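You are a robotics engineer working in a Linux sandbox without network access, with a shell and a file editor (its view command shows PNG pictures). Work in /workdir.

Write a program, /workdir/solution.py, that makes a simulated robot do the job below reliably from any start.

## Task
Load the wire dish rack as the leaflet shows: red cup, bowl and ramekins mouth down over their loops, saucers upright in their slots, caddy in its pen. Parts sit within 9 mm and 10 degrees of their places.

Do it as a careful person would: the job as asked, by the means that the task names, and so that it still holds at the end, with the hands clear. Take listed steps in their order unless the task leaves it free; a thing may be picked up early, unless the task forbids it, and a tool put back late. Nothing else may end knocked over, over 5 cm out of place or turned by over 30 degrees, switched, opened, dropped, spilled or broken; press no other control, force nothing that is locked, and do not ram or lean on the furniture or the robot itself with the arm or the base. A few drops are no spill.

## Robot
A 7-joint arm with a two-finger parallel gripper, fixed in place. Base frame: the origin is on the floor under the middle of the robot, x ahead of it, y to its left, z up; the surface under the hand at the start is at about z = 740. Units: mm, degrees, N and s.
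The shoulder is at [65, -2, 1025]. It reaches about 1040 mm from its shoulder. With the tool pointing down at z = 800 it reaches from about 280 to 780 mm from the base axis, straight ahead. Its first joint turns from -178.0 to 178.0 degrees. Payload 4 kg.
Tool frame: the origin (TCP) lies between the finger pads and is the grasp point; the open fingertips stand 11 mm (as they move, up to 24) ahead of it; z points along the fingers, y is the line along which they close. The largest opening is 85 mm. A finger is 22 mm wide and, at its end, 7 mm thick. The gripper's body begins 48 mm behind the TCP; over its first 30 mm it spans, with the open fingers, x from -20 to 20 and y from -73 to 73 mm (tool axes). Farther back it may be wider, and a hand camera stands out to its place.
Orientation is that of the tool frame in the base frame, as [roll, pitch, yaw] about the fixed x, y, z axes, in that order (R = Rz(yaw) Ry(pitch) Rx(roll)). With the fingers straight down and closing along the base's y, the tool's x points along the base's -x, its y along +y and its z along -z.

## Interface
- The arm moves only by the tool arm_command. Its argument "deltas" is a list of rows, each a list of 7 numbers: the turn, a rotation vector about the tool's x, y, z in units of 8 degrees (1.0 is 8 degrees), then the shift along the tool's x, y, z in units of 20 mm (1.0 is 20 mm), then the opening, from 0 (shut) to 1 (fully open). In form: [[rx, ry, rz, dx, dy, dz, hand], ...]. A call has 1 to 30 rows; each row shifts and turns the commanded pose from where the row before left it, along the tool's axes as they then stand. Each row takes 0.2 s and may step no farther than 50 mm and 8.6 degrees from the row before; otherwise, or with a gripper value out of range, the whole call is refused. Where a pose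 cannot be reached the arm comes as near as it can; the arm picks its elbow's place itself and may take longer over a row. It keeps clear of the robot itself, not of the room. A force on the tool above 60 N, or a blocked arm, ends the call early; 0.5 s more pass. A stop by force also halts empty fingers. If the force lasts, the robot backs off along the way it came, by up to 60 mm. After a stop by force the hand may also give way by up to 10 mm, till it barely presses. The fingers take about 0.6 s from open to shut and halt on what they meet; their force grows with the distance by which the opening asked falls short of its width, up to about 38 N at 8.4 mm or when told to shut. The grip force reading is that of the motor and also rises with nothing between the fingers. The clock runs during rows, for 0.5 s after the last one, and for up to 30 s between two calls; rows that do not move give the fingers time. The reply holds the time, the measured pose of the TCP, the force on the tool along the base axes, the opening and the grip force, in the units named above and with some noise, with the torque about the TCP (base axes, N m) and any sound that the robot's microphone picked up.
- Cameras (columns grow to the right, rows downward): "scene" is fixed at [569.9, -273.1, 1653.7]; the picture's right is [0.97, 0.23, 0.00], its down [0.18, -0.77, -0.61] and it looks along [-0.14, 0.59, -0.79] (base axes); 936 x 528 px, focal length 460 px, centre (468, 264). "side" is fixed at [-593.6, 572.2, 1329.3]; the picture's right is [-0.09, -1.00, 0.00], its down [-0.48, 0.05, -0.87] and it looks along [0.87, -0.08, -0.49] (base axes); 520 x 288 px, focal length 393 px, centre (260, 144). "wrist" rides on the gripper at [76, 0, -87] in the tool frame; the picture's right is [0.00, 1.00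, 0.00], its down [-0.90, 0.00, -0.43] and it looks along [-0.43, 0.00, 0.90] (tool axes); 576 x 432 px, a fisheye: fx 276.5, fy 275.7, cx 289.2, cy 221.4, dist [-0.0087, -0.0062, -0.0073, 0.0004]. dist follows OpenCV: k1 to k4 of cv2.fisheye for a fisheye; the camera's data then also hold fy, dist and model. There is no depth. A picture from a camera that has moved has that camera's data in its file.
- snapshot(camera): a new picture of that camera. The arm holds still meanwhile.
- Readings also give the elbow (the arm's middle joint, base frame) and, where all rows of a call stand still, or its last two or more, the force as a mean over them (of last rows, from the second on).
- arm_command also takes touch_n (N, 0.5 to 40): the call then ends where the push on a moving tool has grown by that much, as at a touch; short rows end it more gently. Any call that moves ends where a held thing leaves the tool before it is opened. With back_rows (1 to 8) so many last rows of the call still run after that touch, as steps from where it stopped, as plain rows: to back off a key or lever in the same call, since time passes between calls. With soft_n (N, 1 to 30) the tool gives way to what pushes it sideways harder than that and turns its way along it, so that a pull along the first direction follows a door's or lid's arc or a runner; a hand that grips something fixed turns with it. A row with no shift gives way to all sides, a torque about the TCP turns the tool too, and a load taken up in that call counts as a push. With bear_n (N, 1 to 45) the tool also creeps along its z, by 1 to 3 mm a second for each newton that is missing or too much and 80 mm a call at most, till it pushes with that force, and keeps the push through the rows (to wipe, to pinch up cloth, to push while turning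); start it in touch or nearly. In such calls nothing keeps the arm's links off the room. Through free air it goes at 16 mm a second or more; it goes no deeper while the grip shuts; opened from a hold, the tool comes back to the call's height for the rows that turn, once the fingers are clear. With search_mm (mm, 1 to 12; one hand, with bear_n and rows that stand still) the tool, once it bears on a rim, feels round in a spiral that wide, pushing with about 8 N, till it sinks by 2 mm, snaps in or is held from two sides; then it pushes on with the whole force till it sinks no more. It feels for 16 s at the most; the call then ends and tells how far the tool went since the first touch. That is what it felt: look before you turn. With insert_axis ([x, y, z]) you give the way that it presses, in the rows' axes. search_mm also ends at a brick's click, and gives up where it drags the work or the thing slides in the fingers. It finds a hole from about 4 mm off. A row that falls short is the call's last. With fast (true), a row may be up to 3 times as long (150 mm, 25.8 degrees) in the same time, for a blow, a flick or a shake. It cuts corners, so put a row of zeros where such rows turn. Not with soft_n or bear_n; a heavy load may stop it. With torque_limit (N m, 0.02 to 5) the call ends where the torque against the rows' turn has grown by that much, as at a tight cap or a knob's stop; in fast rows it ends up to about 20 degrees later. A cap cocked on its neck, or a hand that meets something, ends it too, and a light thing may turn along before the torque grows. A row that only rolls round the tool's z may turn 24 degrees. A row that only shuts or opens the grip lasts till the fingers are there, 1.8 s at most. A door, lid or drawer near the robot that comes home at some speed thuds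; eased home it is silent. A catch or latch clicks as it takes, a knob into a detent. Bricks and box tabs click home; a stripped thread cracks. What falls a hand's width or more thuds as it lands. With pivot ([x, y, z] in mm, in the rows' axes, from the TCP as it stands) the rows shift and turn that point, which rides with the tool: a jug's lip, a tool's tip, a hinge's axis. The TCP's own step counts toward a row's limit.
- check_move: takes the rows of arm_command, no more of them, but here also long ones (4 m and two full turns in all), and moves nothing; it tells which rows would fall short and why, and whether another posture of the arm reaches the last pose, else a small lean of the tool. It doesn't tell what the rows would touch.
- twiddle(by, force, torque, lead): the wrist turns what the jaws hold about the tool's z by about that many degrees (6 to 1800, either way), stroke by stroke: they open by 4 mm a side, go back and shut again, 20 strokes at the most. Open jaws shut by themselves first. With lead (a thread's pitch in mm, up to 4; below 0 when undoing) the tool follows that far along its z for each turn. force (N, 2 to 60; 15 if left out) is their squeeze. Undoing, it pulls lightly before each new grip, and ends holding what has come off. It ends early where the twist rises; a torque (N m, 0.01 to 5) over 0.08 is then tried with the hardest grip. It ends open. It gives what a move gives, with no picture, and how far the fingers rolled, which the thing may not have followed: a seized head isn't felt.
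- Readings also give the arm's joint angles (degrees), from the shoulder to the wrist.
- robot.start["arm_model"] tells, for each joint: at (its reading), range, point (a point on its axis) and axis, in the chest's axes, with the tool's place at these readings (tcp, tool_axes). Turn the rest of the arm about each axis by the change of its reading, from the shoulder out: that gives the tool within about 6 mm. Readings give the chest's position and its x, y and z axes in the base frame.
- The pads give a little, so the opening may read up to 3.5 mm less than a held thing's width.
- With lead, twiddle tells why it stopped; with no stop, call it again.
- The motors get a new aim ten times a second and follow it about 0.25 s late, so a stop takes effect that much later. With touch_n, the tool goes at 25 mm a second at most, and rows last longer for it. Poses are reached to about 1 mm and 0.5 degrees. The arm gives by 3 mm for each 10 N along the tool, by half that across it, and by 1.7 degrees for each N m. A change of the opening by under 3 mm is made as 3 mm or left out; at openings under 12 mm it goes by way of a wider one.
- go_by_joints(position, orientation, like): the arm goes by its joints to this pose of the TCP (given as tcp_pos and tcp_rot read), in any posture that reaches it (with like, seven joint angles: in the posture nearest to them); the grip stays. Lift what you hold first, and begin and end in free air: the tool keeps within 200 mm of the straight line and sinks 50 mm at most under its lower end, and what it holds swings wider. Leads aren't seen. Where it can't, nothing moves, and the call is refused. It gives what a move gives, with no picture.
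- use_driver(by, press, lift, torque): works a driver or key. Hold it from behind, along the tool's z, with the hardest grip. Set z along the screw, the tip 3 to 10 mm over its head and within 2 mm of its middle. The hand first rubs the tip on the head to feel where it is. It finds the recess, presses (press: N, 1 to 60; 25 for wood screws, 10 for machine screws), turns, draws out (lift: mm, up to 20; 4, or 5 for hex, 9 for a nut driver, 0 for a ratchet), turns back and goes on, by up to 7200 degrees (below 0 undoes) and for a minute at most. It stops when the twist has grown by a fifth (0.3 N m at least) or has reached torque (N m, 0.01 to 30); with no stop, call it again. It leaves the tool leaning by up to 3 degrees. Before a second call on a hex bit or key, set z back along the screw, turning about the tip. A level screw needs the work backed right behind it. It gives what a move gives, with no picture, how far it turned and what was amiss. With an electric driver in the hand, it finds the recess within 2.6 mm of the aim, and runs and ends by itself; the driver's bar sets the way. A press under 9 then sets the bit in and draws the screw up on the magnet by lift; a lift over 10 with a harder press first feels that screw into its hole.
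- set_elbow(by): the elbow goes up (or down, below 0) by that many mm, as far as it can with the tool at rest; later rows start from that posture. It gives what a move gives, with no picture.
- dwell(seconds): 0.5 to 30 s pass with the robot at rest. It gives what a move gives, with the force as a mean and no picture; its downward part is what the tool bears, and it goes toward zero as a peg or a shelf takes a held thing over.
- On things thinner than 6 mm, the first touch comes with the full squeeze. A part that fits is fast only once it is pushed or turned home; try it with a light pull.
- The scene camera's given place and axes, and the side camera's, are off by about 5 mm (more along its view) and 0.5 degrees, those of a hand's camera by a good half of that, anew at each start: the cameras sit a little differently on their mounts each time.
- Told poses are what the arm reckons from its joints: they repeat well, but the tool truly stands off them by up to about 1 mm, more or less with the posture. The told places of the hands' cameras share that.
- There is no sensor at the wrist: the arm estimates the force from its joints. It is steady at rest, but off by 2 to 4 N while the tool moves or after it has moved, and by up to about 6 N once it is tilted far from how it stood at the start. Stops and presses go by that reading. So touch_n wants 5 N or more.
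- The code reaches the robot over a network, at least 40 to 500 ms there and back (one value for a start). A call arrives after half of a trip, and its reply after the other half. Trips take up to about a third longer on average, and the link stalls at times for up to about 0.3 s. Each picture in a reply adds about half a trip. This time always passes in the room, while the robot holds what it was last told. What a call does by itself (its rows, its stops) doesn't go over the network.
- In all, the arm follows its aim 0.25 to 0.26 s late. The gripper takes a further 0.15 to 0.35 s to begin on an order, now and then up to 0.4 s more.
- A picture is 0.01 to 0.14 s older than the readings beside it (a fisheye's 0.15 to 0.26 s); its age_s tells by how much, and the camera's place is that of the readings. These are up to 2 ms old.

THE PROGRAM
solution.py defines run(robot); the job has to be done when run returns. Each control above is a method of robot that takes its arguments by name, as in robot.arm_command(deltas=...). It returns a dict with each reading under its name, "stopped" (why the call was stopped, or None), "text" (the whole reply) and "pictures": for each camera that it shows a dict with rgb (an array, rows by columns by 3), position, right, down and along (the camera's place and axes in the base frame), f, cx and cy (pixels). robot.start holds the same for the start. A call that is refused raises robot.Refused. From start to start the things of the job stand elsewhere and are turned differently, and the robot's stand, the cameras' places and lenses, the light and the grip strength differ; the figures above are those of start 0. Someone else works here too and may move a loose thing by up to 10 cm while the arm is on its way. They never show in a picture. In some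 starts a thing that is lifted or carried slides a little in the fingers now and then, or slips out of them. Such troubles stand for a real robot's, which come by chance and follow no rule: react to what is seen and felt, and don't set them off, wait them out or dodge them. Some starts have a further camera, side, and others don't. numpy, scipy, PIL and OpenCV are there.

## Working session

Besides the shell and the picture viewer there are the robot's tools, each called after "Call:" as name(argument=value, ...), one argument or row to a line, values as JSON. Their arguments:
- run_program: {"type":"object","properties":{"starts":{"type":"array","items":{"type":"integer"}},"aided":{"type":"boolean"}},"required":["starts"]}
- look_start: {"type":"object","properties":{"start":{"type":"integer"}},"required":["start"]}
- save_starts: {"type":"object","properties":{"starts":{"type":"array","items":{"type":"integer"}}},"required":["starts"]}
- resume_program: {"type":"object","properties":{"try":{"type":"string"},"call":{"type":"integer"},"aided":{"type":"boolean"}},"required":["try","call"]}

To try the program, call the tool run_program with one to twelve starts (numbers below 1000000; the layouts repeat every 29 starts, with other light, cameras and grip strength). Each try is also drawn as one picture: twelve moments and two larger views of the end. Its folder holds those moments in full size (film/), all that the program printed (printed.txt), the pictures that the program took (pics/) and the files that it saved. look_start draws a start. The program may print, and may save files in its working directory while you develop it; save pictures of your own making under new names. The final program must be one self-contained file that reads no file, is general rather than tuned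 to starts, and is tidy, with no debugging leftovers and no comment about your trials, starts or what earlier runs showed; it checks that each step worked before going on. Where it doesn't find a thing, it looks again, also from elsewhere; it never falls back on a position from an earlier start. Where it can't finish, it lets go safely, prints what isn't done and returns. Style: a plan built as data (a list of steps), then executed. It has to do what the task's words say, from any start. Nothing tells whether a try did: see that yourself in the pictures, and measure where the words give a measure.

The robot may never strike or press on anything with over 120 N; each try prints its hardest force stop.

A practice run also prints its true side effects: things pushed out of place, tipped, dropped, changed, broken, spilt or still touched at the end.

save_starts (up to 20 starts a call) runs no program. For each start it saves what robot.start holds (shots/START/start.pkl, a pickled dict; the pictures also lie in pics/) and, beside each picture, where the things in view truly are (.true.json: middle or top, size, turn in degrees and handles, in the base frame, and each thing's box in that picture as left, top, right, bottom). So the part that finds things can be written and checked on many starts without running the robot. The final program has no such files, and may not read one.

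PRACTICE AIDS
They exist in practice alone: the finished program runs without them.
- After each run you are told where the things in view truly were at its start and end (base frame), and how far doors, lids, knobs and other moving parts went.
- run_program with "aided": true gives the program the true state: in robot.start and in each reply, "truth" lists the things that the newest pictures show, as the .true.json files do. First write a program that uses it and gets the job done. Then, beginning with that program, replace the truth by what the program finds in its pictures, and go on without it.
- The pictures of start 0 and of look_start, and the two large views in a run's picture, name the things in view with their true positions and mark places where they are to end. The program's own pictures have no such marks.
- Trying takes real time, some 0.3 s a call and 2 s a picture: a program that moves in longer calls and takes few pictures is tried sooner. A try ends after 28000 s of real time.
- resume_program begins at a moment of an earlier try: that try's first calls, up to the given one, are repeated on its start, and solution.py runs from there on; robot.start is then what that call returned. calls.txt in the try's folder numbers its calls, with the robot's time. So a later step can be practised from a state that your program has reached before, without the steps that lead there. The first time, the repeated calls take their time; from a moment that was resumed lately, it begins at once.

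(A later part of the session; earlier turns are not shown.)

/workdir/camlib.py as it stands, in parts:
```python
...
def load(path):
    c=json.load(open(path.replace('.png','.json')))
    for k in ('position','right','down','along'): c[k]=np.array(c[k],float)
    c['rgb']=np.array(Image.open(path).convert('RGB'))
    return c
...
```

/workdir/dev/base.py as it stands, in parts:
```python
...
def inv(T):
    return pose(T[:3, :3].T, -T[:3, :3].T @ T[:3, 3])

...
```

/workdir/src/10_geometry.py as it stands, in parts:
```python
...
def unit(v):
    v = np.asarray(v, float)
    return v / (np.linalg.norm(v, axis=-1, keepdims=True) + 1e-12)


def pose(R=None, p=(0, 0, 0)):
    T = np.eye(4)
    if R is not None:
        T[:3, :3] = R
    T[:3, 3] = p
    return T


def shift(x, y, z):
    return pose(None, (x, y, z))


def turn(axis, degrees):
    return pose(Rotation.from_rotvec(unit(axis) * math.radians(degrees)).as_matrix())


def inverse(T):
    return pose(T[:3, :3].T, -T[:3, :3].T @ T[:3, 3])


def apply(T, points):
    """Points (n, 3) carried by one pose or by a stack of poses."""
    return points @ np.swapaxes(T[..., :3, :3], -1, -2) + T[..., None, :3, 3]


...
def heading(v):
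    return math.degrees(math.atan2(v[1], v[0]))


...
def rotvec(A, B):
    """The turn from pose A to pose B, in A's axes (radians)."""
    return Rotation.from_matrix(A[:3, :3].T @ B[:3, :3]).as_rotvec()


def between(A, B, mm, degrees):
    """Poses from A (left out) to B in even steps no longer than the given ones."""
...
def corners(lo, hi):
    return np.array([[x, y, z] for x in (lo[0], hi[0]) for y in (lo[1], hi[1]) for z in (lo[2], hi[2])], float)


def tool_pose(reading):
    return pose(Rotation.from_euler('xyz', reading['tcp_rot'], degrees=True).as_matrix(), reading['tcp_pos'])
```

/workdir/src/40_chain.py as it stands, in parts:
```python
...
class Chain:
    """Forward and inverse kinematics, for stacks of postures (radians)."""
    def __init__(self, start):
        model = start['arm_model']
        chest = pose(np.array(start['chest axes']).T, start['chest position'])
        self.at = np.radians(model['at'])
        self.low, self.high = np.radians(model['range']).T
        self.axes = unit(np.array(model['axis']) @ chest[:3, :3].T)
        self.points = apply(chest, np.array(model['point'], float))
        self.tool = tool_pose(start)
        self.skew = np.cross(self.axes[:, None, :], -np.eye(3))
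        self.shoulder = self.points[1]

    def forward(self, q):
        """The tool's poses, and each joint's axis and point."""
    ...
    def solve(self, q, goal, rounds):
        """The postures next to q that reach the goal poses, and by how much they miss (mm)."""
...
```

```bash
cd /workdir; cat > src/20_shapes.py <<'E'

# ---------------------------------------------------------------- shapes (mm)

TABLE_Z = 740.0
TABLE_HALF = np.array([600.0, 350.0])


class Lathe:
    """A round dish: the origin is the middle of its base, z points to its mouth."""

    colour = 'red'

    def __init__(self, name, profile):
        self.name = name
        self.profile = np.array(profile, float)
        self.radius, self.height = self.profile.max(0)
        outline = np.vstack([[0, 0], self.profile, [0, self.height]])
        sides = np.diff(outline, axis=0)
        normals = unit(sides[:, ::-1] * [1, -1])
        wall, rings = [], []
        for k in range(1, len(sides)):
            count = round(np.linalg.norm(sides[k]) / 3) if k < len(sides) - 1 else 0
            wall += [[*(outline[k] + sides[k] * (i + 0.5) / count), *normals[k]] for i in range(count)]
            if sides[k - 1, 0] * sides[k, 1] > sides[k - 1, 1] * sides[k, 0]:
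                steps = np.linspace(0, 2 * np.pi, int(outline[k, 0] * 2), endpoint=False)
                rings += [[*outline[k], *normals[k - 1], *normals[k], t] for t in steps]
        self.wall, self.rings = np.array(wall), np.array(rings)
        self.hull = self.ring_points(np.unique(np.r_[self.profile[:, 1], np.arange(0, self.height, 12)]), 24, 0)
        self.core = self.ring_points(np.linspace(3, self.height - 3, 5), 8, 4)

    def radius_at(self, h):
        return np.interp(h, self.profile[:, 1], self.profile[:, 0])

    def ring_points(self, heights, count, inset):
        t = np.linspace(0, 2 * np.pi, count, endpoint=False)
        return np.vstack([np.c_[r * np.cos(t), r * np.sin(t), np.full(count, h)]
                          for r, h in zip(self.radius_at(heights) - inset, heights)])

    def distance(self, P):
        """About how far points (own axes) lie outside the filled dish; below 0 inside."""
        across = (np.hypot(P[..., 0], P[..., 1]) - self.radius_at(P[..., 2])) * 0.9
        along = np.maximum(-P[..., 2], P[..., 2] - self.height)
        return np.hypot(np.maximum(across, 0), np.maximum(along, 0)) + np.minimum(np.maximum(across, along), 0)

    def contour(self, eye):
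        """Points of the outline as seen from the eye, and their outward normals (own axes)."""
        def spin(r, h, t):
            return np.c_[r * np.cos(t), r * np.sin(t), h]

        r, h, nr, nh = self.wall.T
        c = (r - nh * (eye[2] - h) / nr) / (math.hypot(*eye[:2]) + 1e-9)
        r, h, nr, nh = np.tile(self.wall[abs(c) < 1], (2, 1)).T
        t = np.arccos(c[abs(c) < 1])
        t = math.atan2(eye[1], eye[0]) + np.r_[t, -t]
        P, N = spin(r, h, t), spin(nr, nh, t)
        r, h, ar, ah, br, bh, t = self.rings.T
        Q, A, B = spin(r, h, t), spin(ar, ah, t), spin(br, bh, t)
        a, b = ((eye - Q) * A).sum(1), ((eye - Q) * B).sum(1)
        P = np.vstack([P, Q[a * b < 0]])
        N = np.vstack([N, unit(A * abs(b)[:, None] + B * abs(a)[:, None])[a * b < 0]])
        rays = (P + N)[:, None] + unit(P - eye)[:, None] * np.linspace(-130, 130, 53)[:, None]
        clear = self.distance(rays).min(1) > -0.5
        return P[clear], N[clear]


class Crate:
    """The caddy: a tapered box, long along y, with a tab across its middle."""

    name, colour = 'caddy', 'grey'
    foot, top, rim, height, tab = np.array([25.0, 47.0]), np.array([28.0, 50.0]), 72.0, 98.0, 25.0
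    radius = 57.0

    def __init__(self):
        signs = np.array([[1, 1], [-1, 1], [-1, -1], [1, -1]])
        low, high = np.c_[signs * self.foot, np.zeros(4)], np.c_[signs * self.top, np.full(4, self.rim)]
        sides = [unit(np.cross(low[(k + 1) % 4] - low[k], high[k] - low[k])) for k in range(4)]
        edges = []
        for k in range(4):
            n = (k + 1) % 4
            for a, b, normals in ((low[k], low[n], (-Z, sides[k])), (high[k], high[n], (Z, sides[k])),
                                  (low[k], high[k], (sides[k - 1], sides[k]))):
                line = np.linspace(a, b, int(np.linalg.norm(b - a) / 2.5))[2:-2]
                edges += [[*p, *normals[0], *normals[1]] for p in line]
        self.edges = np.array(edges)
        self.hull = np.vstack([low, high, self.edges[::4, :3], corners((-self.tab, -2, 90), (self.tab, 2, self.height))])
        self.core = np.array([[x, y, z] for x in (-20, 20) for y in (-42, -14, 14, 42) for z in (6, 36, 66)], float)

    def distance(self, P):
        return np.minimum(box_distance(P, (-28, -50, 0), (28, 50, self.rim)),
                          box_distance(P, (-self.tab, -2, 0), (self.tab, 2, self.height)))

    def contour(self, eye):
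        P, A, B = self.edges[:, :3], self.edges[:, 3:6], self.edges[:, 6:]
        a, b = ((eye - P) * A).sum(1), ((eye - P) * B).sum(1)
        return P[a * b < 0], unit(A * abs(b)[:, None] + B * abs(a)[:, None])[a * b < 0]


def box_distance(P, lo, hi):
    d = np.maximum(np.subtract(lo, P), P - np.asarray(hi))
    return np.linalg.norm(np.maximum(d, 0), axis=-1) + np.minimum(d.max(-1), 0)


class Rack:
    """The rack: x runs from the cup's end to the caddy's, y toward the slots, z up from the table."""

    name, colour = 'rack', 'wire'
    floor = 12.0
    dividers = (-32.0, 1.6, 33.1, 66.8)
    loops = ((-103, -48, 46, 37.5, 25.5), (-125, 73, 82, 19, 15.5), (25, -75, 33.5, 15.3, 12), (115, -75, 33.5, 15.3, 12))
    blocks = [((-183, -128, 0), (183, 128, 12)),
              ((-183, -128, 0), (183, -122, 45)), ((-183, 122, 0), (183, 128, 45)),
              ((-183, -128, 0), (-177, 128, 45)), ((177, -128, 0), (183, 128, 45)),
              ((-34, -13, 0), (69, 117, 82)), ((99, -4, 0), (167, 108, 38))]
    blocks += [((x - r, y - r, 0), (x + r, y + r, z + 2)) for x, y, z, r, _ in loops]

    def __init__(self):
        wires = [((14 * k, -110, 10), (14 * k, 110, 10), 1.8, 0) for k in range(-12, 13)]
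        wires += [((-170, y, 6.5), (170, y, 6.5), 1.8, 0) for y in (-69, -23, 23, 69)]
        for s in (-1, 1):
            wires += [((-168, 125 * s, 42), (168, 125 * s, 42), 3, 1), ((180 * s, -112, 42), (180 * s, 112, 42), 3, 1)]
        wires += [((x, 0, 80), (x, 104, 80), 2, 2) for x in self.dividers]
        wires += [((x, 8, 35.5), (x, 98, 35.5), 2, 2) for x in (101.3, 164.6)]
        wires += [((108, y, 35.5), (158, y, 35.5), 2, 2) for y in (-1.7, 106)]
        for x, y, z, _, r in self.loops:
            wires += [((x - r + 3, y - s * (r - 3), z), (x + r - 3, y + s * (r - 3), z), 2, 2) for s in (-1, 1)]
        rows = []
        for a, b, radius, group in wires:
            count = int(math.dist(a, b) / (4 if group else 12))
            rows += [[*p, *unit(np.subtract(b, a)), radius, group] for p in np.linspace(a, b, count)]
        rows = np.array(rows)
        self.points, self.tangents, self.radii = rows[:, :3], rows[:, 3:6], rows[:, 6]
        self.frame, self.fittings = rows[:, 7] == 1, rows[:, 7] == 2
        self.hull = np.vstack([corners((-183, -128, 0), (183, 128, 45)), self.points[self.fittings][::6]])

    def distance(self, P):
        return np.min([box_distance(P, lo, hi) for lo, hi in self.blocks], axis=0)

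    def contour(self, eye):
        return self.points, unit(np.cross(self.tangents, self.points - eye))


SAUCER = Lathe('saucer', [(29, 0), (41, 7), (50, 15), (56.5, 23.5), (56.5, 26)])
CUP = Lathe('cup', [(25, 0), (28.5, 3), (30.3, 12), (35, 142), (35.5, 146)])
BOWL = Lathe('bowl', [(24, 0), (27, 3), (30, 18), (34, 30), (41, 45), (48, 60), (55, 75), (62.5, 86), (62.5, 89)])
RAMEKIN = Lathe('ramekin', [(21.5, 0), (24.5, 3), (27.5, 34), (28.6, 38), (28.2, 42)])
CADDY = Crate()
RACK = Rack()


def finger_lead(opening):
    """How much farther the fingertips stand out at this opening than when fully open."""
    return math.sqrt(57.15 ** 2 - (opening / 2 - 4.9) ** 2) - 43.0


def hand_balls(opening):
    """The hand and wrist as balls (x, y, z, radius) in the tool's axes."""
    y, z, shut = opening / 2, finger_lead(opening), 1 - opening / 85
    finger = [(x, y + 3.5, z + k, 3.5) for x in (-7.5, 0, 7.5) for k in (7.5, -1, -10, -20)]
    finger += [(x, y + k, z + 10, 1) for x in (-9.5, 9.5) for k in (1, 6)]
    finger += [(0, y + 7, z + k, 7.5) for k in (-1, -10, -20)]
    finger += [(x, y + k, z - 34, 9) for x in (-6, 6) for k in (8, 22)]
    finger += [(x, *p, 8) for x in (-12, 12) for p in np.linspace((y + 8, z - 35), (13, -76), 4)[:3]]
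    knuckle = (63 - 10 * shut ** 2, -85 + 21 * shut)
    finger += [(x, *p, 9.5) for x in (-5, 5) for p in np.linspace((y + 23, z - 38), knuckle, 4)[1:]]
    finger = np.array(finger)
    body = [(0, k, -64, 17) for k in (-11, 11)] + [(0, k, -80, 20) for k in (-22, 0, 22)]
    body += [(26 * math.cos(t), 26 * math.sin(t), -110, 12) for t in np.arange(8) * math.pi / 4]
    body += [(77, 0, -98, 19), (48, 0, -113, 8)] + [(x, k, -150, 14) for x in (48, 63) for k in (-33, -11, 11, 33)]
    body += [(-41, k, h, 13) for k in (-6, 6) for h in (-91, -107)]
    body += [(0, 0, h, 39) for h in (-135, -165, -200, -235)] + [(0, 0, h, 52) for h in (-275, -310)]
    return np.vstack([finger, finger * [1, -1, 1, 1], body])

E
cat > src/30_view.py <<'E'

# ---------------------------------------------------------------- pictures

class Camera:
    """What is learnt about one camera: how it really sits on its mount, and its colours."""

    def __init__(self, on_hand):
        self.on_hand = on_hand
        self.mount = np.eye(4)
        self.doubt = np.array([3, 3, 3, 0.006, 0.006, 0.006] if on_hand else [5, 5, 10, 0.01, 0.01, 0.01])
        self.tones = np.array([[-0.43, -1.0], [-0.1, -0.15]])

    def learn_tones(self, rgb):
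        """Follows the tints of wood and of grey things (logs of g/r and b/r)."""
        p = rgb[::3, ::3].reshape(-1, 3)
        p = np.log(p[(p.sum(1) > 130) & (p.max(1) < 245)] + 1)
        tint, tones = p[:, 1:] - p[:, :1], self.tones.copy()
        for reach in (0.45, 0.3, 0.2, 0.15):
            far = np.linalg.norm((tint - tones[:, None]) * np.array([[[1.6, 0.7]], [[1.3, 1.0]]]), axis=2)
            near = [(far[k] < reach) & (far[k] < far[1 - k]) for k in (0, 1)]
            if min(n.sum() for n in near) < 600:
                return
            tones = np.array([np.median(tint[n], axis=0) for n in near])
        self.tones = tones


class View:
    """One picture with its camera's geometry and the colour maps that the fits use."""

    def __init__(self, picture, camera, robot_balls):
        self.camera = camera
        axes = np.array([picture['right'], picture['down'], picture['along']], float).T
        self.told = pose(Rotation.from_matrix(axes).as_matrix(), picture['position'])
        self.focal = np.array([picture['f'], picture.get('fy', picture['f'])])
        self.bend = picture['dist'] if picture.get('model') == 'fisheye' else None
        self.centre = np.array([picture['cx'], picture['cy']]) - 0.5
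        self.raw = np.asarray(picture['rgb'])
        rgb = cv2.GaussianBlur(self.raw[..., :3].astype(np.float32), (0, 0), 0.7)
        if robot_balls is not None and camera.learning:
            camera.learn_tones(rgb)
        wood, grey = np.exp(np.c_[[0, 0], camera.tones]).astype(np.float32)
        r, g, b = (rgb / grey).transpose(2, 0, 1)
        wood = wood / grey
        k = (wood[1] - wood[2]) / (1 - wood[2])
        self.rose = k * r + (1 - k) * b - g
        self.red = np.where(r > b, self.rose / (r + 10), 0).astype(np.float32)
        self.wood = np.where(self.red < 0.06, (g - b) / (r + 10) / (wood[1] - wood[2]), 0).astype(np.float32)
        self.blue = np.ascontiguousarray(b)
        self.level = float(np.median(r[self.wood > 0.6])) if (self.wood > 0.6).any() else 110.0
        self.open = np.ones(r.shape, np.float32)
        if self.bend is not None:
            v, u = np.indices(r.shape)
            self.open[np.hypot(u - self.centre[0], v - self.centre[1]) > r.shape[1] * 0.485] = 0
        self.cover(self.open, robot_balls)

    @property
    def eye(self):
        return (self.told @ self.camera.mount)[:3, 3]

    def project(self, P):
        T = self.told @ self.camera.mount
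        d = (P - T[:3, 3]) @ T[:3, :3]
        if self.bend is None:
            return self.centre + self.focal * d[..., :2] / np.maximum(d[..., 2:], 1e-3)
        r = np.hypot(d[..., :1], d[..., 1:2]) + 1e-9
        t = np.minimum(np.arctan2(r, d[..., 2:]), 1.4)
        k, t2 = self.bend, t * t
        return self.centre + self.focal * d[..., :2] / r * t * (1 + t2 * (k[0] + t2 * (k[1] + t2 * (k[2] + t2 * k[3]))))

    def cover(self, mask, balls):
        """Clears the mask where these balls show."""
        far = np.linalg.norm(balls[:, :3] - self.eye, axis=1)
        for uv, radius, d in zip(self.project(balls[:, :3]), balls[:, 3], far):
            if d > 2.5 * radius and abs(uv).max() < 3000:
                cv2.circle(mask, (round(uv[0]), round(uv[1])), round(self.focal[0] * radius / d + 3), 0, -1)

    def shadow(self, mask, shape, T, grow=2):
        """Clears the mask where a thing shows."""
        uv = np.clip(self.project(apply(T, shape.hull)), -3000, 3000).round().astype(np.int32)
        hull = cv2.convexHull(uv)
        cv2.fillConvexPoly(mask, hull, 0)
        cv2.polylines(mask, [hull], True, 0, 2 * grow)

    @staticmethod
    def read(image, uv):
        flat = np.clip(uv, -9, 9000).reshape(-1, 2).astype(np.float32)
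        pad = np.zeros((-len(flat) % 1000, 2), np.float32)
        if not len(flat):
            return np.zeros(uv.shape[:-1], np.float32)
        values = cv2.remap(image, np.vstack([flat, pad]).reshape(-1, 1000, 2), None, cv2.INTER_LINEAR)
        return values.ravel()[:len(flat)].reshape(uv.shape[:-1])

    def offsets(self, shape, P, N, reach):
        """Along each normal, how far the edge or wire is seen from its point; which were found, which could be."""
        uv = self.project(P)
        way = self.project(P + N) - uv
        scale = np.linalg.norm(way, axis=1) + 1e-9
        span = max(2.0, min(40.0, round(reach * float(np.median(scale)))))
        steps = np.arange(-span, span + 0.1, 0.5)

        def along(image, extra):
            t = steps + np.reshape(extra, (-1, 1))
            return self.read(image, uv[:, None] + (way / scale[:, None])[:, None] * t[..., None])

        if shape.colour == 'wire':
            w = shape.radii * scale
            left, right = along(self.blue, -w - 1.5), along(self.blue, w + 1.5)
            score = (along(self.blue, -w / 2) + along(self.blue, w / 2)) / 2 - (np.maximum(left, right) + (left + right) / 2) / 2
            good = score > 0.1 * self.level
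        elif shape.colour == 'red':
            score = along(self.rose, -1.2) - along(self.rose, 1.2)
            inner, outer = along(self.red, -2.5), along(self.red, 2.5)
            good = (inner > 0.07) & (outer < 0.075) & (inner - outer > 0.05)
        else:
            inner, outer = along(self.wood, -2.5), along(self.wood, 2.5)
            score = along(self.wood, 1.2) - along(self.wood, -1.2)
            good = (inner < 0.3) & (outer - inner > 0.3) & (along(self.red, -2.5) < 0.06)
        free = along(self.open, 2) > 0.99
        score = np.where(good & free, np.maximum(score, 1e-6), 0)
        k = np.clip((score * (1 - 0.5 * (steps / span) ** 2)).argmax(1), 1, len(steps) - 2)
        rows = np.arange(len(k))
        for _ in range(2):
            k = np.clip(k + np.argmax([score[rows, k - 1], score[rows, k], score[rows, k + 1]], axis=0) - 1, 1, len(steps) - 2)
        a, b, c = score[rows, k - 1], score[rows, k], score[rows, k + 1]
        found = (b > 0) & (b >= a) & (b >= c)
        fine = np.where((a > 0) & (c > 0), (c - a) / (2 * np.maximum(2 * b - a - c, 1e-6)), 0)
        return (steps[k] + 0.5 * np.clip(fine, -0.5, 0.5)) / scale, found, free[:, len(steps) // 2], scale


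def nudge(T, twist, about):
    """T shifted and turned by a twist given in the axes of, and about, another pose."""
    return about @ pose(Rotation.from_rotvec(twist[3:]).as_matrix(), twist[:3]) @ inverse(about) @ T


def fit(shape, T, views, doubt, about=None, reaches=(12, 8, 5, 3, 2, 2), calibrate=False):
    """Moves a shape till its outline or wires lie on what the views show.

    doubt tells how far it may be off (mm and radians) along and about the axes of `about`.
    Returns the pose, the share of the visible outline that was found, and the visible share.
    """
    if about is None:
        about = pose(None, T[:3, 3])
    cameras = list(dict.fromkeys(v.camera for v in views)) if calibrate else []
    stiff = 1 / np.maximum(np.concatenate([doubt] + [c.doubt for c in cameras]), 1e-6) ** 2
    start, state = T, np.zeros(len(stiff))
    mounts = [c.mount for c in cameras]
    for reach in reaches:
        H, g = np.diag(stiff), -stiff * state
        hits = seen = total = 0
        for view in views:
            P, N = shape.contour(apply(inverse(T), view.eye[None])[0])
            if not len(P):
                continue
            P, N = apply(T, P), N @ T[:3, :3].T
            off, found, free, scale = view.offsets(shape, P, N, reach)
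            noise = 0.4 + 0.5 / scale
            hits, seen, total = hits + (found & free & (abs(off) < 2.2 * noise)).sum(), seen + free.sum(), total + len(P)
            J = np.zeros((len(P), len(state)))
            J[:, :6] = np.hstack([N @ about[:3, :3], np.cross(P - about[:3, 3] - about[:3, :3] @ state[:3], N) @ about[:3, :3]])
            if calibrate:
                k, R = 6 + 6 * cameras.index(view.camera), view.told[:3, :3]
                J[:, k:k + 6] = -np.hstack([N @ R, np.cross(P - view.eye, N) @ R])
            w = found / noise ** 2 / (1 + (off / np.maximum(noise, reach / 3)) ** 2) ** 2 * min(1, 60 / len(P))
            H, g = H + J.T @ (J * w[:, None]), g + J.T @ (w * off)
        state = state + np.linalg.solve(H, g)
        T = nudge(start, state[:6], about)
        for k, camera in enumerate(cameras):
            camera.mount = mounts[k] @ nudge(np.eye(4), state[6 + 6 * k:12 + 6 * k], np.eye(4))
    return T, hits / max(seen, 1), seen / max(total, 1)

E
sed -i 's/        if robot_balls is not None and camera.learning:\n//' src/30_view.py
python3 - <<'E'
import re
s=open('/workdir/src/30_view.py').read()
s=s.replace("""        if robot_balls is not None and camera.learning:
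            camera.learn_tones(rgb)
""","""        camera.learn_tones(rgb)
""")
open('/workdir/src/30_view.py','w').write(s)
E
cat > devlib.py <<'E'
import glob, json, pickle, sys, os
from PIL import Image
exec(''.join(open(f).read() for f in sorted(glob.glob('/workdir/src/*.py'))))
np.set_printoptions(precision=2,suppress=True,linewidth=160)
CAM=pose(Rotation.from_matrix(np.array([[0,1,0],[-0.9026,0,-0.4304],[-0.4304,0,0.9026]]).T).as_matrix(),[76,0,-87])
def loadpic(path):
    c=json.load(open(path.replace('.png','.json')))
    for k in ('position','right','down','along'): c[k]=np.array(c[k],float)
    c['rgb']=np.array(Image.open(path).convert('RGB')); return c
def wview(path,cam,opening=85):
    c=loadpic(path); T=pose(np.array([c['right'],c['down'],c['along']]).T,c['position'])@inverse(CAM)
    b=hand_balls(opening); b[:,:3]=apply(T,b[:,:3])
    v=View(c,cam,b if cam.on_hand else np.zeros((0,4))); v.tool=T; return v
def draw(v,things,S=2,mask=True,crop=None):
    im=v.raw.copy()
    if mask: im[v.open<.5]=im[v.open<.5]*[1,1,0]+[0,0,90]
    im=cv2.resize(im,None,fx=S,fy=S,interpolation=cv2.INTER_CUBIC)
    for shape,T in things:
        P,N=shape.contour(apply(inverse(T),v.eye[None])[0])
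        for u in v.project(apply(T,P)):
            if abs(u).max()<5000: cv2.circle(im,(int((u[0]+.5)*S),int((u[1]+.5)*S)),1,(0,255,0),-1)
    if crop: im=im[crop[1]*S:crop[3]*S,crop[0]*S:crop[2]*S]
    return im
def grid(ims,cols,out='v/a.png'):
    h=max(i.shape[0] for i in ims); w=max(i.shape[1] for i in ims)
    W=np.zeros((h*((len(ims)+cols-1)//cols),w*cols,3),np.uint8)
    for k,i in enumerate(ims): W[k//cols*h:k//cols*h+i.shape[0],k%cols*w:k%cols*w+i.shape[1]]=i
    Image.fromarray(W).save(out)
E
cat > t_fit.py <<'E'
from devlib import *
import time
P='runs/004_start19/pics/'; cam=Camera(True)
V={n:wview(P+f'{n:03d}_wrist.png',cam) for n in (0,32,37,42,48,53,58,63,68,73,81)}
t=time.time()
T,s,v=fit(RACK,shift(455,-138,740)@turn(Z,-85),[V[n] for n in (0,37,48,53,58,81)],[5,5,.7,.001,.001,.02],reaches=(5,4,3,3,2,2,2),calibrate=True)
print(T[:3,3],heading(T[:3,0]),s,v,cam.mount[:3,3],np.degrees(rotvec(np.eye(4),cam.mount)),time.time()-t)
th=[]
for shape,xy,yaw,pics in ((BOWL,(576,326),0,(32,37,48,42)),(CUP,(705,145),0,(42,48)),(RAMEKIN,(388,143),0,(53,58,37,68)),(RAMEKIN,(383,230),0,(53,68,37)),(SAUCER,(553,-443),0,(81,0)),(CADDY,(379,337),-37,(63,68,73,53))):
    t=time.time()
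    A,s,v=fit(shape,shift(*xy,740)@turn(Z,yaw),[V[n] for n in pics],[10,10,1,0,0,.1 if shape is CADDY else 0]); th.append((shape,A))
    print(shape.name,A[:3,3]-[*xy,740],round(heading(A[:3,0]),1),round(s,2),round(v,2),round(time.time()-t,2))
grid([draw(V[n],th,2,crop=(100,60,476,400)) for n in (32,42,58,63,68,81)],3)
E
python3 t_fit.py
```

```text
[ 455.68 -137.42  740.04] -85.0758697568059 0.7919723780750971 0.3562423124231242 [-1.45 -1.04 -1.32] [ 0.03  0.04 -0.  ] 0.09835600852966309
bowl [ 0.31  0.1  -0.12] -0.0 0.79 0.83 0.04
cup [-2.79  0.46  0.65] -0.0 0.92 1.0 0.02
ramekin [ 0.18  0.79 -0.16] 0.0 0.91 0.9 0.03
ramekin [0.13 0.3  0.51] -0.0 0.91 0.99 0.02
saucer [ 0.02  0.33 -1.25] -0.0 1.0 1.0 0.02
caddy [0.63 0.32 1.76] -37.3 0.69 0.99 0.03
```

View /workdir/v/a.png

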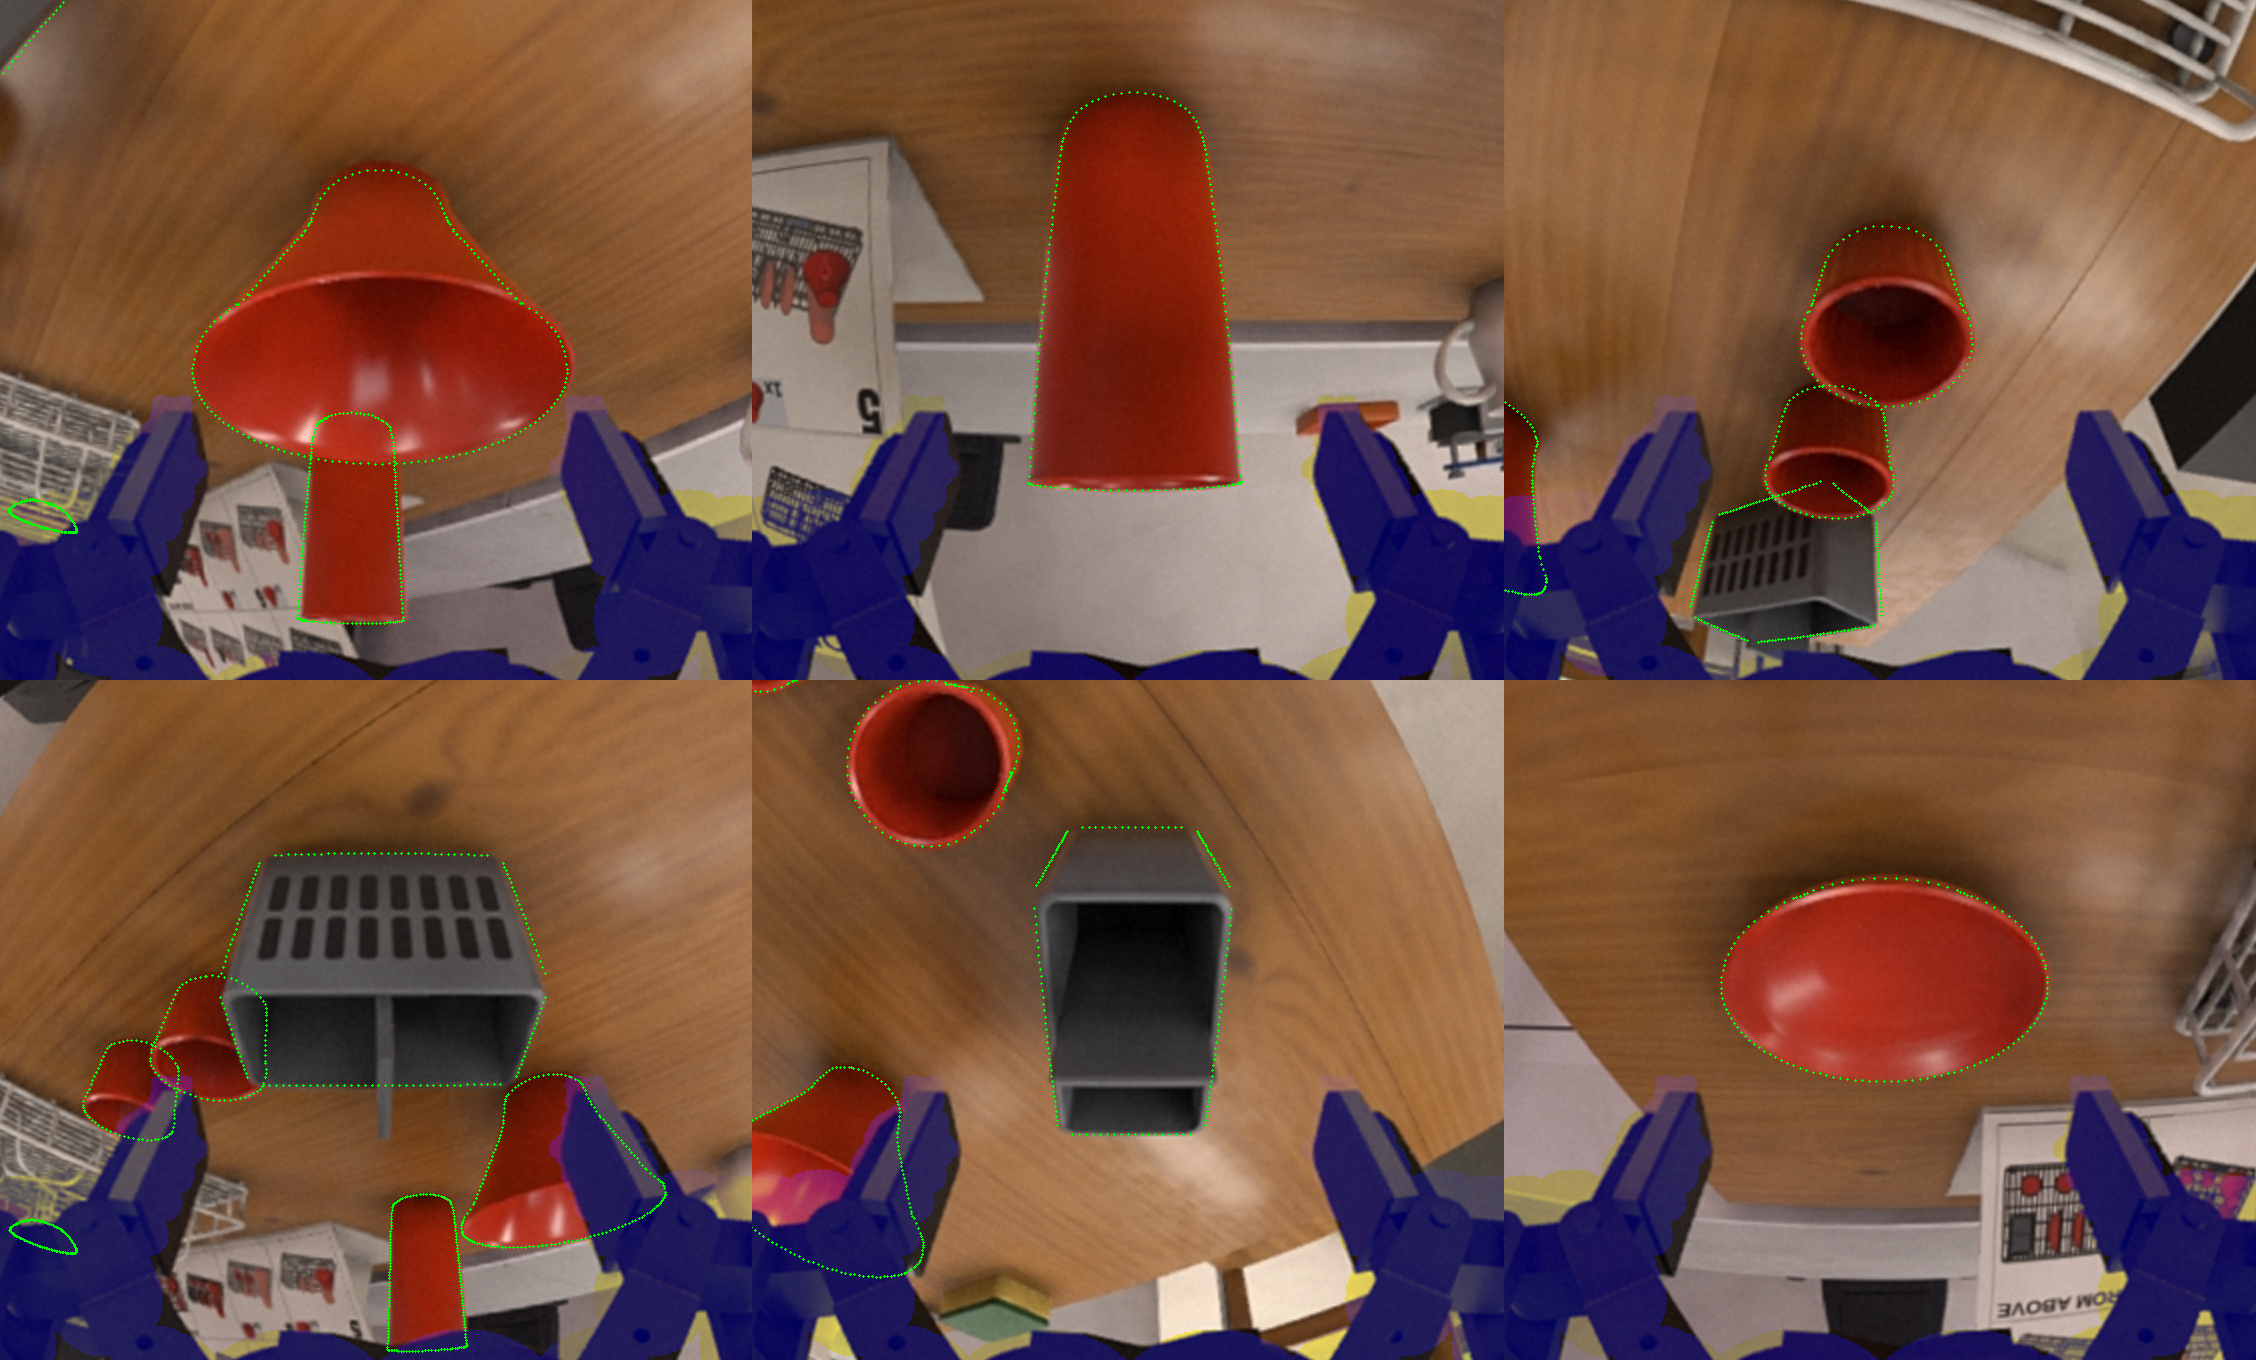

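```bash
cd /workdir; cat > fitprof.py <<'E'
from devlib import *
P='runs/004_start19/pics/'; cam=Camera(True)
V={n:wview(P+f'{n:03d}_wrist.png',cam) for n in (0,32,37,42,48,53,58,63,68,73,81)}
T,s,v=fit(RACK,shift(455,-138,740)@turn(Z,-85),[V[n] for n in (0,37,48,53,58,81)],[.3,.3,.3,.001,.001,.01],reaches=(5,4,3,3,2,2,2),calibrate=True)
print(cam.mount[:3,3])
def prof(shape,items,hs=None):
    pr=shape.profile.copy() if hs is None else np.c_[shape.radius_at(hs),hs]
    for it in range(8):
        L=Lathe('x',pr); A=[];b=[];w=[]
        for (xy,pics) in items:
            T,_,_=fit(L,shift(*xy,740),[V[n] for n in pics],[.15,.15,.15,0,0,0],reaches=(3,2))
            for n in pics:
                v=V[n]; Pp,N=L.contour(v.eye-T[:3,3]); off,f,free,sc=v.offsets(L,apply(T,Pp),N,4 if it<4 else 2.5)
                nr=(N[:,:2]*unit(Pp[:,:2])).sum(1)
                B=np.array([np.interp(Pp[:,2],pr[:,1],e) for e in np.eye(len(pr))]).T*nr[:,None]
                A.append(B[f]); b.append(off[f]); w.append((1/(1+(off/.8)**2)/(.3+.5/sc)**2)[f])
        A=np.vstack(A); b=np.concatenate(b); w=np.concatenate(w)
        pr[:,0]+=np.linalg.solve(A.T@(A*w[:,None])+3*np.eye(len(pr)),A.T@(w*b))
    print(shape.name,[(round(r,1),h) for r,h in pr.tolist()],np.median(abs(b)).round(2),(A.T@(A*w[:,None])).diagonal().round())
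prof(BOWL,[((576,326),(32,37,48,42,63,58))],np.array([0,3,12,22,33,45,60,75,86,89.]))
prof(CUP,[((705,145),(42,48,32,63))],np.array([0,3,12,50,100,141,146.]))
prof(RAMEKIN,[((388,143),(53,58,37,68)),((383,230),(53,68,37))],np.array([0,3,12,33,38,42.]))
from scipy.optimize import minimize
def cost(x):
    Crate.foot=x[:2]; Crate.top=x[2:4]; Crate.rim=x[4]; C=Crate(); T=shift(379+x[5],337+x[6],740)@turn(Z,-37.2); o=[]
    for n in (63,68,73,53,37):
        v=V[n]; Pp,N=C.contour(apply(inverse(T),v.eye[None])[0]); off,f,free,sc=v.offsets(C,apply(T,Pp),N@T[:3,:3].T,4); o.append(off[f])
    o=np.concatenate(o); return np.mean(np.log1p((o/.6)**2))+.05*(x[5]**2+x[6]**2)
r=minimize(cost,[24,45,28,50,72,0,0],method='Powell',options=dict(maxfev=700,xtol=.05)); print(r.x,r.fun)
E
python3 fitprof.py
```

```text
[-1.86 -1.36 -1.58]
bowl [(25.6, 0.0), (29.7, 3.0), (30.1, 12.0), (33.3, 22.0), (36.8, 33.0), (42.6, 45.0), (49.4, 60.0), (56.5, 75.0), (62.9, 86.0), (63.3, 89.0)] 0.5 [  4.  54.  12.  18.  11.  19.  26.  25.  69. 330.]
cup [(25.5, 0.0), (30.7, 3.0), (32.0, 12.0), (33.0, 50.0), (34.3, 100.0), (35.2, 141.0), (35.6, 146.0)] 0.24 [  1.  54.  50.  90. 106.  56.  82.]
ramekin [(21.5, 0.0), (26.0, 3.0), (26.4, 12.0), (28.0, 33.0), (29.2, 38.0), (28.7, 42.0)] 0.33 [  0. 195.  51.  49. 164. 252.]
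[24.02 42.78 28.66 50.68 71.85  0.14  0.18] 1.126083878016018
```

```bash
cd /workdir; python3 - <<'E'
s=open('src/20_shapes.py').read()
s=s.replace("[(25, 0), (28.5, 3), (30.3, 12), (35, 142), (35.5, 146)]","[(27, 0), (30.5, 3), (31.8, 12), (33, 50), (35.2, 141), (35.6, 146)]")
s=s.replace("[(24, 0), (27, 3), (30, 18), (34, 30), (41, 45), (48, 60), (55, 75), (62.5, 86), (62.5, 89)]","[(26, 0), (29.3, 3), (30.3, 12), (33.2, 22), (36.8, 33), (56.5, 75), (62.9, 86), (63.2, 89)]")
s=s.replace("[(21.5, 0), (24.5, 3), (27.5, 34), (28.6, 38), (28.2, 42)]","[(22.5, 0), (25.7, 3), (27.8, 33), (28.9, 38), (28.5, 42)]")
s=s.replace("np.array([25.0, 47.0])","np.array([24.0, 43.5])")
s=s.replace('''SAUCER = Lathe(''','''class Block:
    """A box that is only to be kept clear of."""

    name = 'block'

    def __init__(self, lo, hi):
        self.lo, self.hi, self.hull = lo, hi, corners(lo, hi)

    def distance(self, P):
        return box_distance(P, self.lo, self.hi)


@dataclass(eq=False)
class Thing:
    shape: object
    T: np.ndarray


SAUCER = Lathe(''')
open('src/20_shapes.py','w').write(s)
E
cat >> src/40_chain.py <<'E'
    def postures(self, T, swivel):
        """Postures for tool poses, with the elbow swung out of the upright plane by swivel (radians)."""
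        upper, fore = np.linalg.norm(self.points[[3, 5]] - self.points[[1, 3]], axis=1)
        wrist = self.wrist(T) - self.hub
        d = np.linalg.norm(wrist, axis=1, keepdims=True)
        u = wrist / d
        v = unit(Z - u * u[:, 2:])
        cos = np.clip((upper ** 2 + d ** 2 - fore ** 2) / (2 * upper * d), -1, 1)
        arm = cos * u + np.sqrt(1 - cos ** 2) * (np.cos(swivel)[:, None] * v + np.sin(swivel)[:, None] * np.cross(u, v))
        q = np.zeros((len(T), 7))
        q[:, 0], q[:, 1] = np.arctan2(arm[:, 1], arm[:, 0]), np.arccos(arm[:, 2])
        f = Rotation.from_euler('ZY', q[:, :2]).inv().apply(unit(wrist - upper * arm))
        q[:, 2], q[:, 3] = -np.arctan2(f[:, 1], f[:, 0]), np.arccos(np.clip(f[:, 2], -1, 1))
        R = (Rotation.from_euler('ZY', q[:, :2]) * Rotation.from_euler('ZY', q[:, 2:4] * [-1, 1])).inv().as_matrix()
        R = R @ T[:, :3, :3] * [-1, -1, 1]
        q[:, 4], q[:, 5] = -np.arctan2(R[:, 1, 2], R[:, 0, 2]), np.arccos(np.clip(R[:, 2, 2], -1, 1))
        q[:, 6] = -np.arctan2(R[:, 2, 1], -R[:, 2, 0])
        return self.solve(q, T, 3)

    def wrist(self, T):
        return T[..., :3, 3] - T[..., :3, 2] * np.linalg.norm(self.tool[:3, 3] - self.points[5])

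    def room(self, q):
        """Degrees left to the nearest joint limit; a straight elbow or wrist counts as one."""
        low, high = self.low.copy(), self.high.copy()
        low[[3, 5]] = np.radians([12, 0])
        return np.degrees(np.minimum(q - low, high - q).min(-1))

    @staticmethod
    def link_balls(points):
        """The upper arm's outer half and the forearm as balls."""
        s = np.linspace(0, 1, 6)[:, None]
        centres = np.concatenate([points[:, None, 1] + (0.5 + s / 2) * (points[:, None, 3] - points[:, None, 1]),
                                  points[:, None, 3] + s * (points[:, None, 5] - points[:, None, 3])], axis=1)
        return np.concatenate([centres, np.full(centres.shape[:2] + (1,), 58.0)], axis=2)

E
sed -i 's/        self.shoulder = self.points\[1\]/        self.hub = np.array([*self.points[0, :2], self.points[1, 2]])/' src/40_chain.py
cat > src/50_plan.py <<'E'

# ---------------------------------------------------------------- motion planning

class Trouble(Exception):
    """A move or a check went wrong."""


def carried(T, balls):
    return np.concatenate([apply(T, balls[:, :3]), np.broadcast_to(balls[:, 3:], T.shape[:-2] + (len(balls), 1))], axis=-1)


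def load_balls(shape, grip):
    """A held thing as balls in the tool's axes; grip is the tool's pose in the thing's axes."""
    return np.c_[apply(inverse(grip), shape.hull), np.ones(len(shape.hull))]


def gaps(balls, things, cap=50.0):
    """How far each ball is from the nearest thing, up to cap."""
    flat = balls.reshape(-1, 4)
    out = np.full(len(flat), cap)
    for thing in things:
        hull = apply(thing.T, thing.shape.hull)
        near = np.flatnonzero(flat[:, 2] - flat[:, 3] < hull[:, 2].max() + cap)
        for k in (0, 1):
            c, r = flat[near, k], flat[near, 3] + cap
            near = near[(c + r > hull[:, k].min()) & (c - r < hull[:, k].max())]
        out[near] = np.minimum(out[near], thing.shape.distance(apply(inverse(thing.T), flat[near, :3])) - flat[near, 3])
    return out.reshape(balls.shape[:-1])


@dataclass
class Option:
    """One way to do something: straight tool moves, given in the axes of any of several sites."""

    path: list
    opening: float
    sites: np.ndarray
    costs: np.ndarray
    extra: np.ndarray = field(default_factory=lambda: np.zeros((0, 4)))
    tag: object = None


@dataclass
class Choice:
    option: Option
    site: np.ndarray
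    route: list
    cost: float


class Planner:
    """Picks among options the one that keeps clear of things and well within the joints' ranges."""

    def __init__(self, chain):
        self.chain = chain
        x, y, z = chain.hub
        self.body = [Thing(Block((x - 55, y - 55, TABLE_Z), (x + 55, y + 55, z + 55)), np.eye(4))]

    def choose(self, options, things, q_now, hand, passing=(), least=4.0, wanted=20.0):
        """The best option and site with a route to its first pose, or None.

        hand holds the balls that ride with the tool on that route, which also avoids the things in passing.
        """
        found = []
        for option in options:
            path = np.concatenate([option.path[0][None]] + [between(a, b, 25, 10) for a, b in zip(option.path, option.path[1:])])
            reach = np.linalg.norm(apply(option.sites, self.chain.wrist(path)) - self.chain.hub, axis=2)
            costs = option.costs + np.maximum(0, 330 - reach.min(1)) / 60 + np.maximum(0, reach.max(1) - 660) / 50
            order = [k for k in np.argsort(costs) if reach[k].min() > 255 and reach[k].max() < 728]
            swept = np.vstack([carried(path, hand_balls(option.opening)).reshape(-1, 4), option.extra])
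            swept = swept[np.unique(np.round(swept / [3, 3, 3, 1] / np.maximum(1, swept[:, 3:] / 6)), axis=0, return_index=True)[1]]
            kept = []
            for k in range(0, len(order), 100):
                some = np.array(order[k:k + 100])
                gap = gaps(carried(option.sites[some], swept), things + self.body, wanted).min(1)
                kept += [(costs[i] + 4 * (1 - g / wanted) ** 2, i) for i, g in zip(some, gap) if g >= least]
                if len(kept) > 200:
                    break
            if kept:
                costs, some = map(np.array, zip(*sorted(kept)[:150]))
                found += self.track(option, path, some, costs, things, q_now)
        for cost, option, site, q in sorted(found, key=lambda f: f[0])[:25]:
            route = self.route(q_now, q, hand, things + list(passing))
            if route is not None:
                return Choice(option, site, route, cost)
        return None

    def track(self, option, path, some, costs, things, q_now):
        """Follows the path at each site from several postures; returns those that get through."""
        swivels = np.radians([0, 25, -25])
        sites, swivel = np.repeat(option.sites[some], len(swivels), axis=0), np.tile(swivels, len(some))
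        first, miss = self.chain.postures(sites @ path[0], swivel)
        q, room, gap = first, np.full(len(first), 180.0), np.full(len(first), 50.0)
        for T in path:
            q, off = self.chain.solve(q, sites @ T, 2)
            miss, room = np.maximum(miss, off), np.minimum(room, self.chain.room(q))
            gap = np.minimum(gap, gaps(self.chain.link_balls(self.chain.forward(q)[2]), things).min(1))
        costs = (np.repeat(costs, len(swivels)) + 4 * np.maximum(0, 1 - room / 25) ** 2 + abs(swivel)
                 + 0.35 * abs(first - q_now).max(1) + (50 - gap) / 25)
        return [(costs[k], option, sites[k], first[k]) for k in np.flatnonzero((miss < 2) & (room > 4) & (gap > 15))]

    def route(self, q0, q1, hand, things):
        """Postures to go through by the joints, as low as keeps clear of things, or None."""
        ends = np.array([q0, q1])
        T = self.chain.forward(ends)[0]
        for height in (0, 130, 170, 220, 280, 350):
            raised = T.copy()
            lowest = (carried(T, hand) @ [0, 0, 1, -1]).min(1) - TABLE_Z
            raised[:, 2, 3] += np.maximum(0, height - lowest)
            high, miss = self.chain.solve(ends, raised, 6)
            high = np.clip(high, self.chain.low + 0.07, self.chain.high - 0.07)
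            stops = [q0] + [q for q, low in zip(high, lowest) if height > low + 10] + [q1]
            if miss.max() < 80 and all(self.clear(a, b, hand, things) for a, b in zip(stops, stops[1:])):
                return [q for a, b in zip(stops, stops[1:]) for q in self.split(a, b)]
        return None

    def clear(self, q0, q1, hand, things):
        count = 3 + int(np.degrees(abs(q1 - q0).max()) / 2)
        T, _, points = self.chain.forward(np.linspace(q0, q1, count))
        balls = carried(T, hand)
        gap = np.minimum(gaps(balls, things + self.body, 30), balls[..., 2] - balls[..., 3] - TABLE_Z).min(1)
        gap = np.minimum(gap, gaps(self.chain.link_balls(points), things, 30).min(1))
        return bool((gap >= np.minimum(25, np.linspace(gap[0], gap[-1], count)) - 3).all())

    def split(self, q0, q1):
        """Cuts a joint move into pieces on which the tool keeps near its straight line."""
        p = self.chain.forward(np.linspace(q0, q1, 13))[0][:, :3, 3]
        if np.linalg.norm(p - np.linspace(p[0], p[-1], 13), axis=1).max() < 150 and p[:, 2].min() > p[[0, -1], 2].min() - 30:
            return [q1]
        return self.split(q0, (q0 + q1) / 2) + self.split((q0 + q1) / 2, q1)

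E
cat > src/60_arm.py <<'E'

# ---------------------------------------------------------------- the robot

class Arm:
    """The robot's controls in terms of poses, with its last readings and its cameras."""

    def __init__(self, robot):
        self.robot = robot
        self.chain = Chain(robot.start)
        self.cameras = {name: Camera(name == 'wrist') for name in robot.start['pictures']}
        self.asked = 1.0
        self.note(robot.start)

    def note(self, reply):
        self.T, self.q = tool_pose(reply), np.radians(reply['joint angles'])
        self.opening, self.force = reply['gripper_width'], np.array(reply['ft_force'])
        return reply['stopped']

    def view(self, name, picture):
        balls = carried(self.T, hand_balls(np.clip(self.opening, 0, 85)))
        if name != 'wrist':
            points = self.chain.forward(self.q[None])[2]
            links = [np.linspace(points[0, a], points[0, b], 10) for a, b in ((1, 3), (3, 5))]
            links.append(np.linspace([*self.chain.hub[:2], TABLE_Z], self.chain.hub, 8))
            balls = np.vstack([balls, np.c_[np.vstack(links), np.full(28, 56.0)]])
        return View(picture, self.cameras[name], balls)

    def look(self, name='wrist'):
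        return self.view(name, self.robot.snapshot(camera=name)['pictures'][name])

    def travel(self, route):
        for q in route:
            T = self.chain.forward(q[None])[0][0]
            try:
                stopped = self.note(self.robot.go_by_joints(
                    position=T[:3, 3].tolist(), like=np.degrees(q).tolist(),
                    orientation=Rotation.from_matrix(T[:3, :3]).as_euler('xyz', degrees=True).tolist()))
            except self.robot.Refused as refusal:
                raise Trouble(f'the arm refused to go: {refusal}')
            if stopped:
                raise Trouble(f'the arm stopped on its way: {stopped}')

    def move(self, *poses, mm=30.0, degrees=6.0, opening=None, **limits):
        """Straight moves through the poses; returns why they ended early, or None."""
        if opening is not None:
            self.asked = float(np.clip(opening / 85, 0, 1))
        rows, last = [], self.T
        for goal in poses:
            for T in between(last, goal, mm, degrees):
                step = np.r_[np.degrees(rotvec(last, T)) / 8, (inverse(last) @ T)[:3, 3] / 20, self.asked]
                rows.append(step.tolist())
                last = T
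        for k in range(0, len(rows), 30):
            stopped = self.note(self.robot.arm_command(deltas=rows[k:k + 30], **limits))
            if stopped:
                return stopped
        if np.linalg.norm(self.T[:3, 3] - last[:3, 3]) > 8 or np.linalg.norm(rotvec(self.T, last)) > 0.07:
            return 'the arm fell short of the pose'
        return None

    def fingers(self, *openings):
        """Sets the opening, through several in turn if given."""
        rows = [[0.0] * 6 + [float(np.clip(w / 85, 0, 1))] for w in openings]
        self.asked = rows[-1][6]
        return self.note(self.robot.arm_command(deltas=rows + rows[-1:]))

E
cat > t_chain.py <<'E'
from devlib import *
s=pickle.load(open('shots/19/start.pkl','rb')); ch=Chain(s)
rng=np.random.default_rng(0)
q=np.radians([20,40,0,80,0,60,0])+rng.normal(size=(6,7))*np.radians([30,10,20,15,40,15,80])
T=ch.forward(q)[0]
print(np.degrees(q)); r,m=ch.postures(T,np.zeros(6)); print(np.degrees(r),m); r,m=ch.postures(T,np.full(6,.4)); print(np.degrees(r),m)
E
python3 t_chain.py
```

```text
[[ 23.77  38.68  12.81  81.57 -21.43  65.42 104.32]
 [ 48.41  32.96 -25.31  70.65   1.65  25.12 -17.5 ]
 [-17.38  32.68 -10.89  75.26  16.47  75.64 -10.28]
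 [ 60.99  33.35   7.03  93.55   3.76  48.85 -73.74]
 [  6.27  42.2  -20.19  76.86  -6.37  68.11  17.17]
 [ 30.66  33.46  -2.59  91.76  59.74  41.11 121.11]]
[[ 16.33  38.54  -0.    81.21 -12.96  63.57  97.74]
 [ 62.27  30.56  -0.14  71.35 -29.86  27.66   4.66]
 [-11.1   32.04   0.    75.56  10.59  74.59  -5.71]
 [ 56.42  33.4   -0.02  93.35   8.98  49.22 -78.17]
 [ 17.25  40.31   0.    77.42 -20.    70.41  27.51]
 [ 32.32  33.37  -0.01  91.83  58.12  40.07 122.09]] [0. 0. 0. 0. 0. 0.]
[[  -1.93   43.13  -33.23   80.32   11.39   63.26   78.82]
 [  42.78   35.23  -36.76   70.37   18.11   25.97  -29.18]
 [ -30.87   36.83  -36.27   74.61   30.89   80.19  -21.06]
 [  34.     38.95  -36.54   92.39   35.88   56.43 -100.16]
 [   0.22   44.63  -32.26   76.56    2.65   67.87   10.32]
 [  10.1    38.86  -36.54   90.89   78.19   57.41  112.74]] [0. 0. 0. 0. 0. 0.]
```

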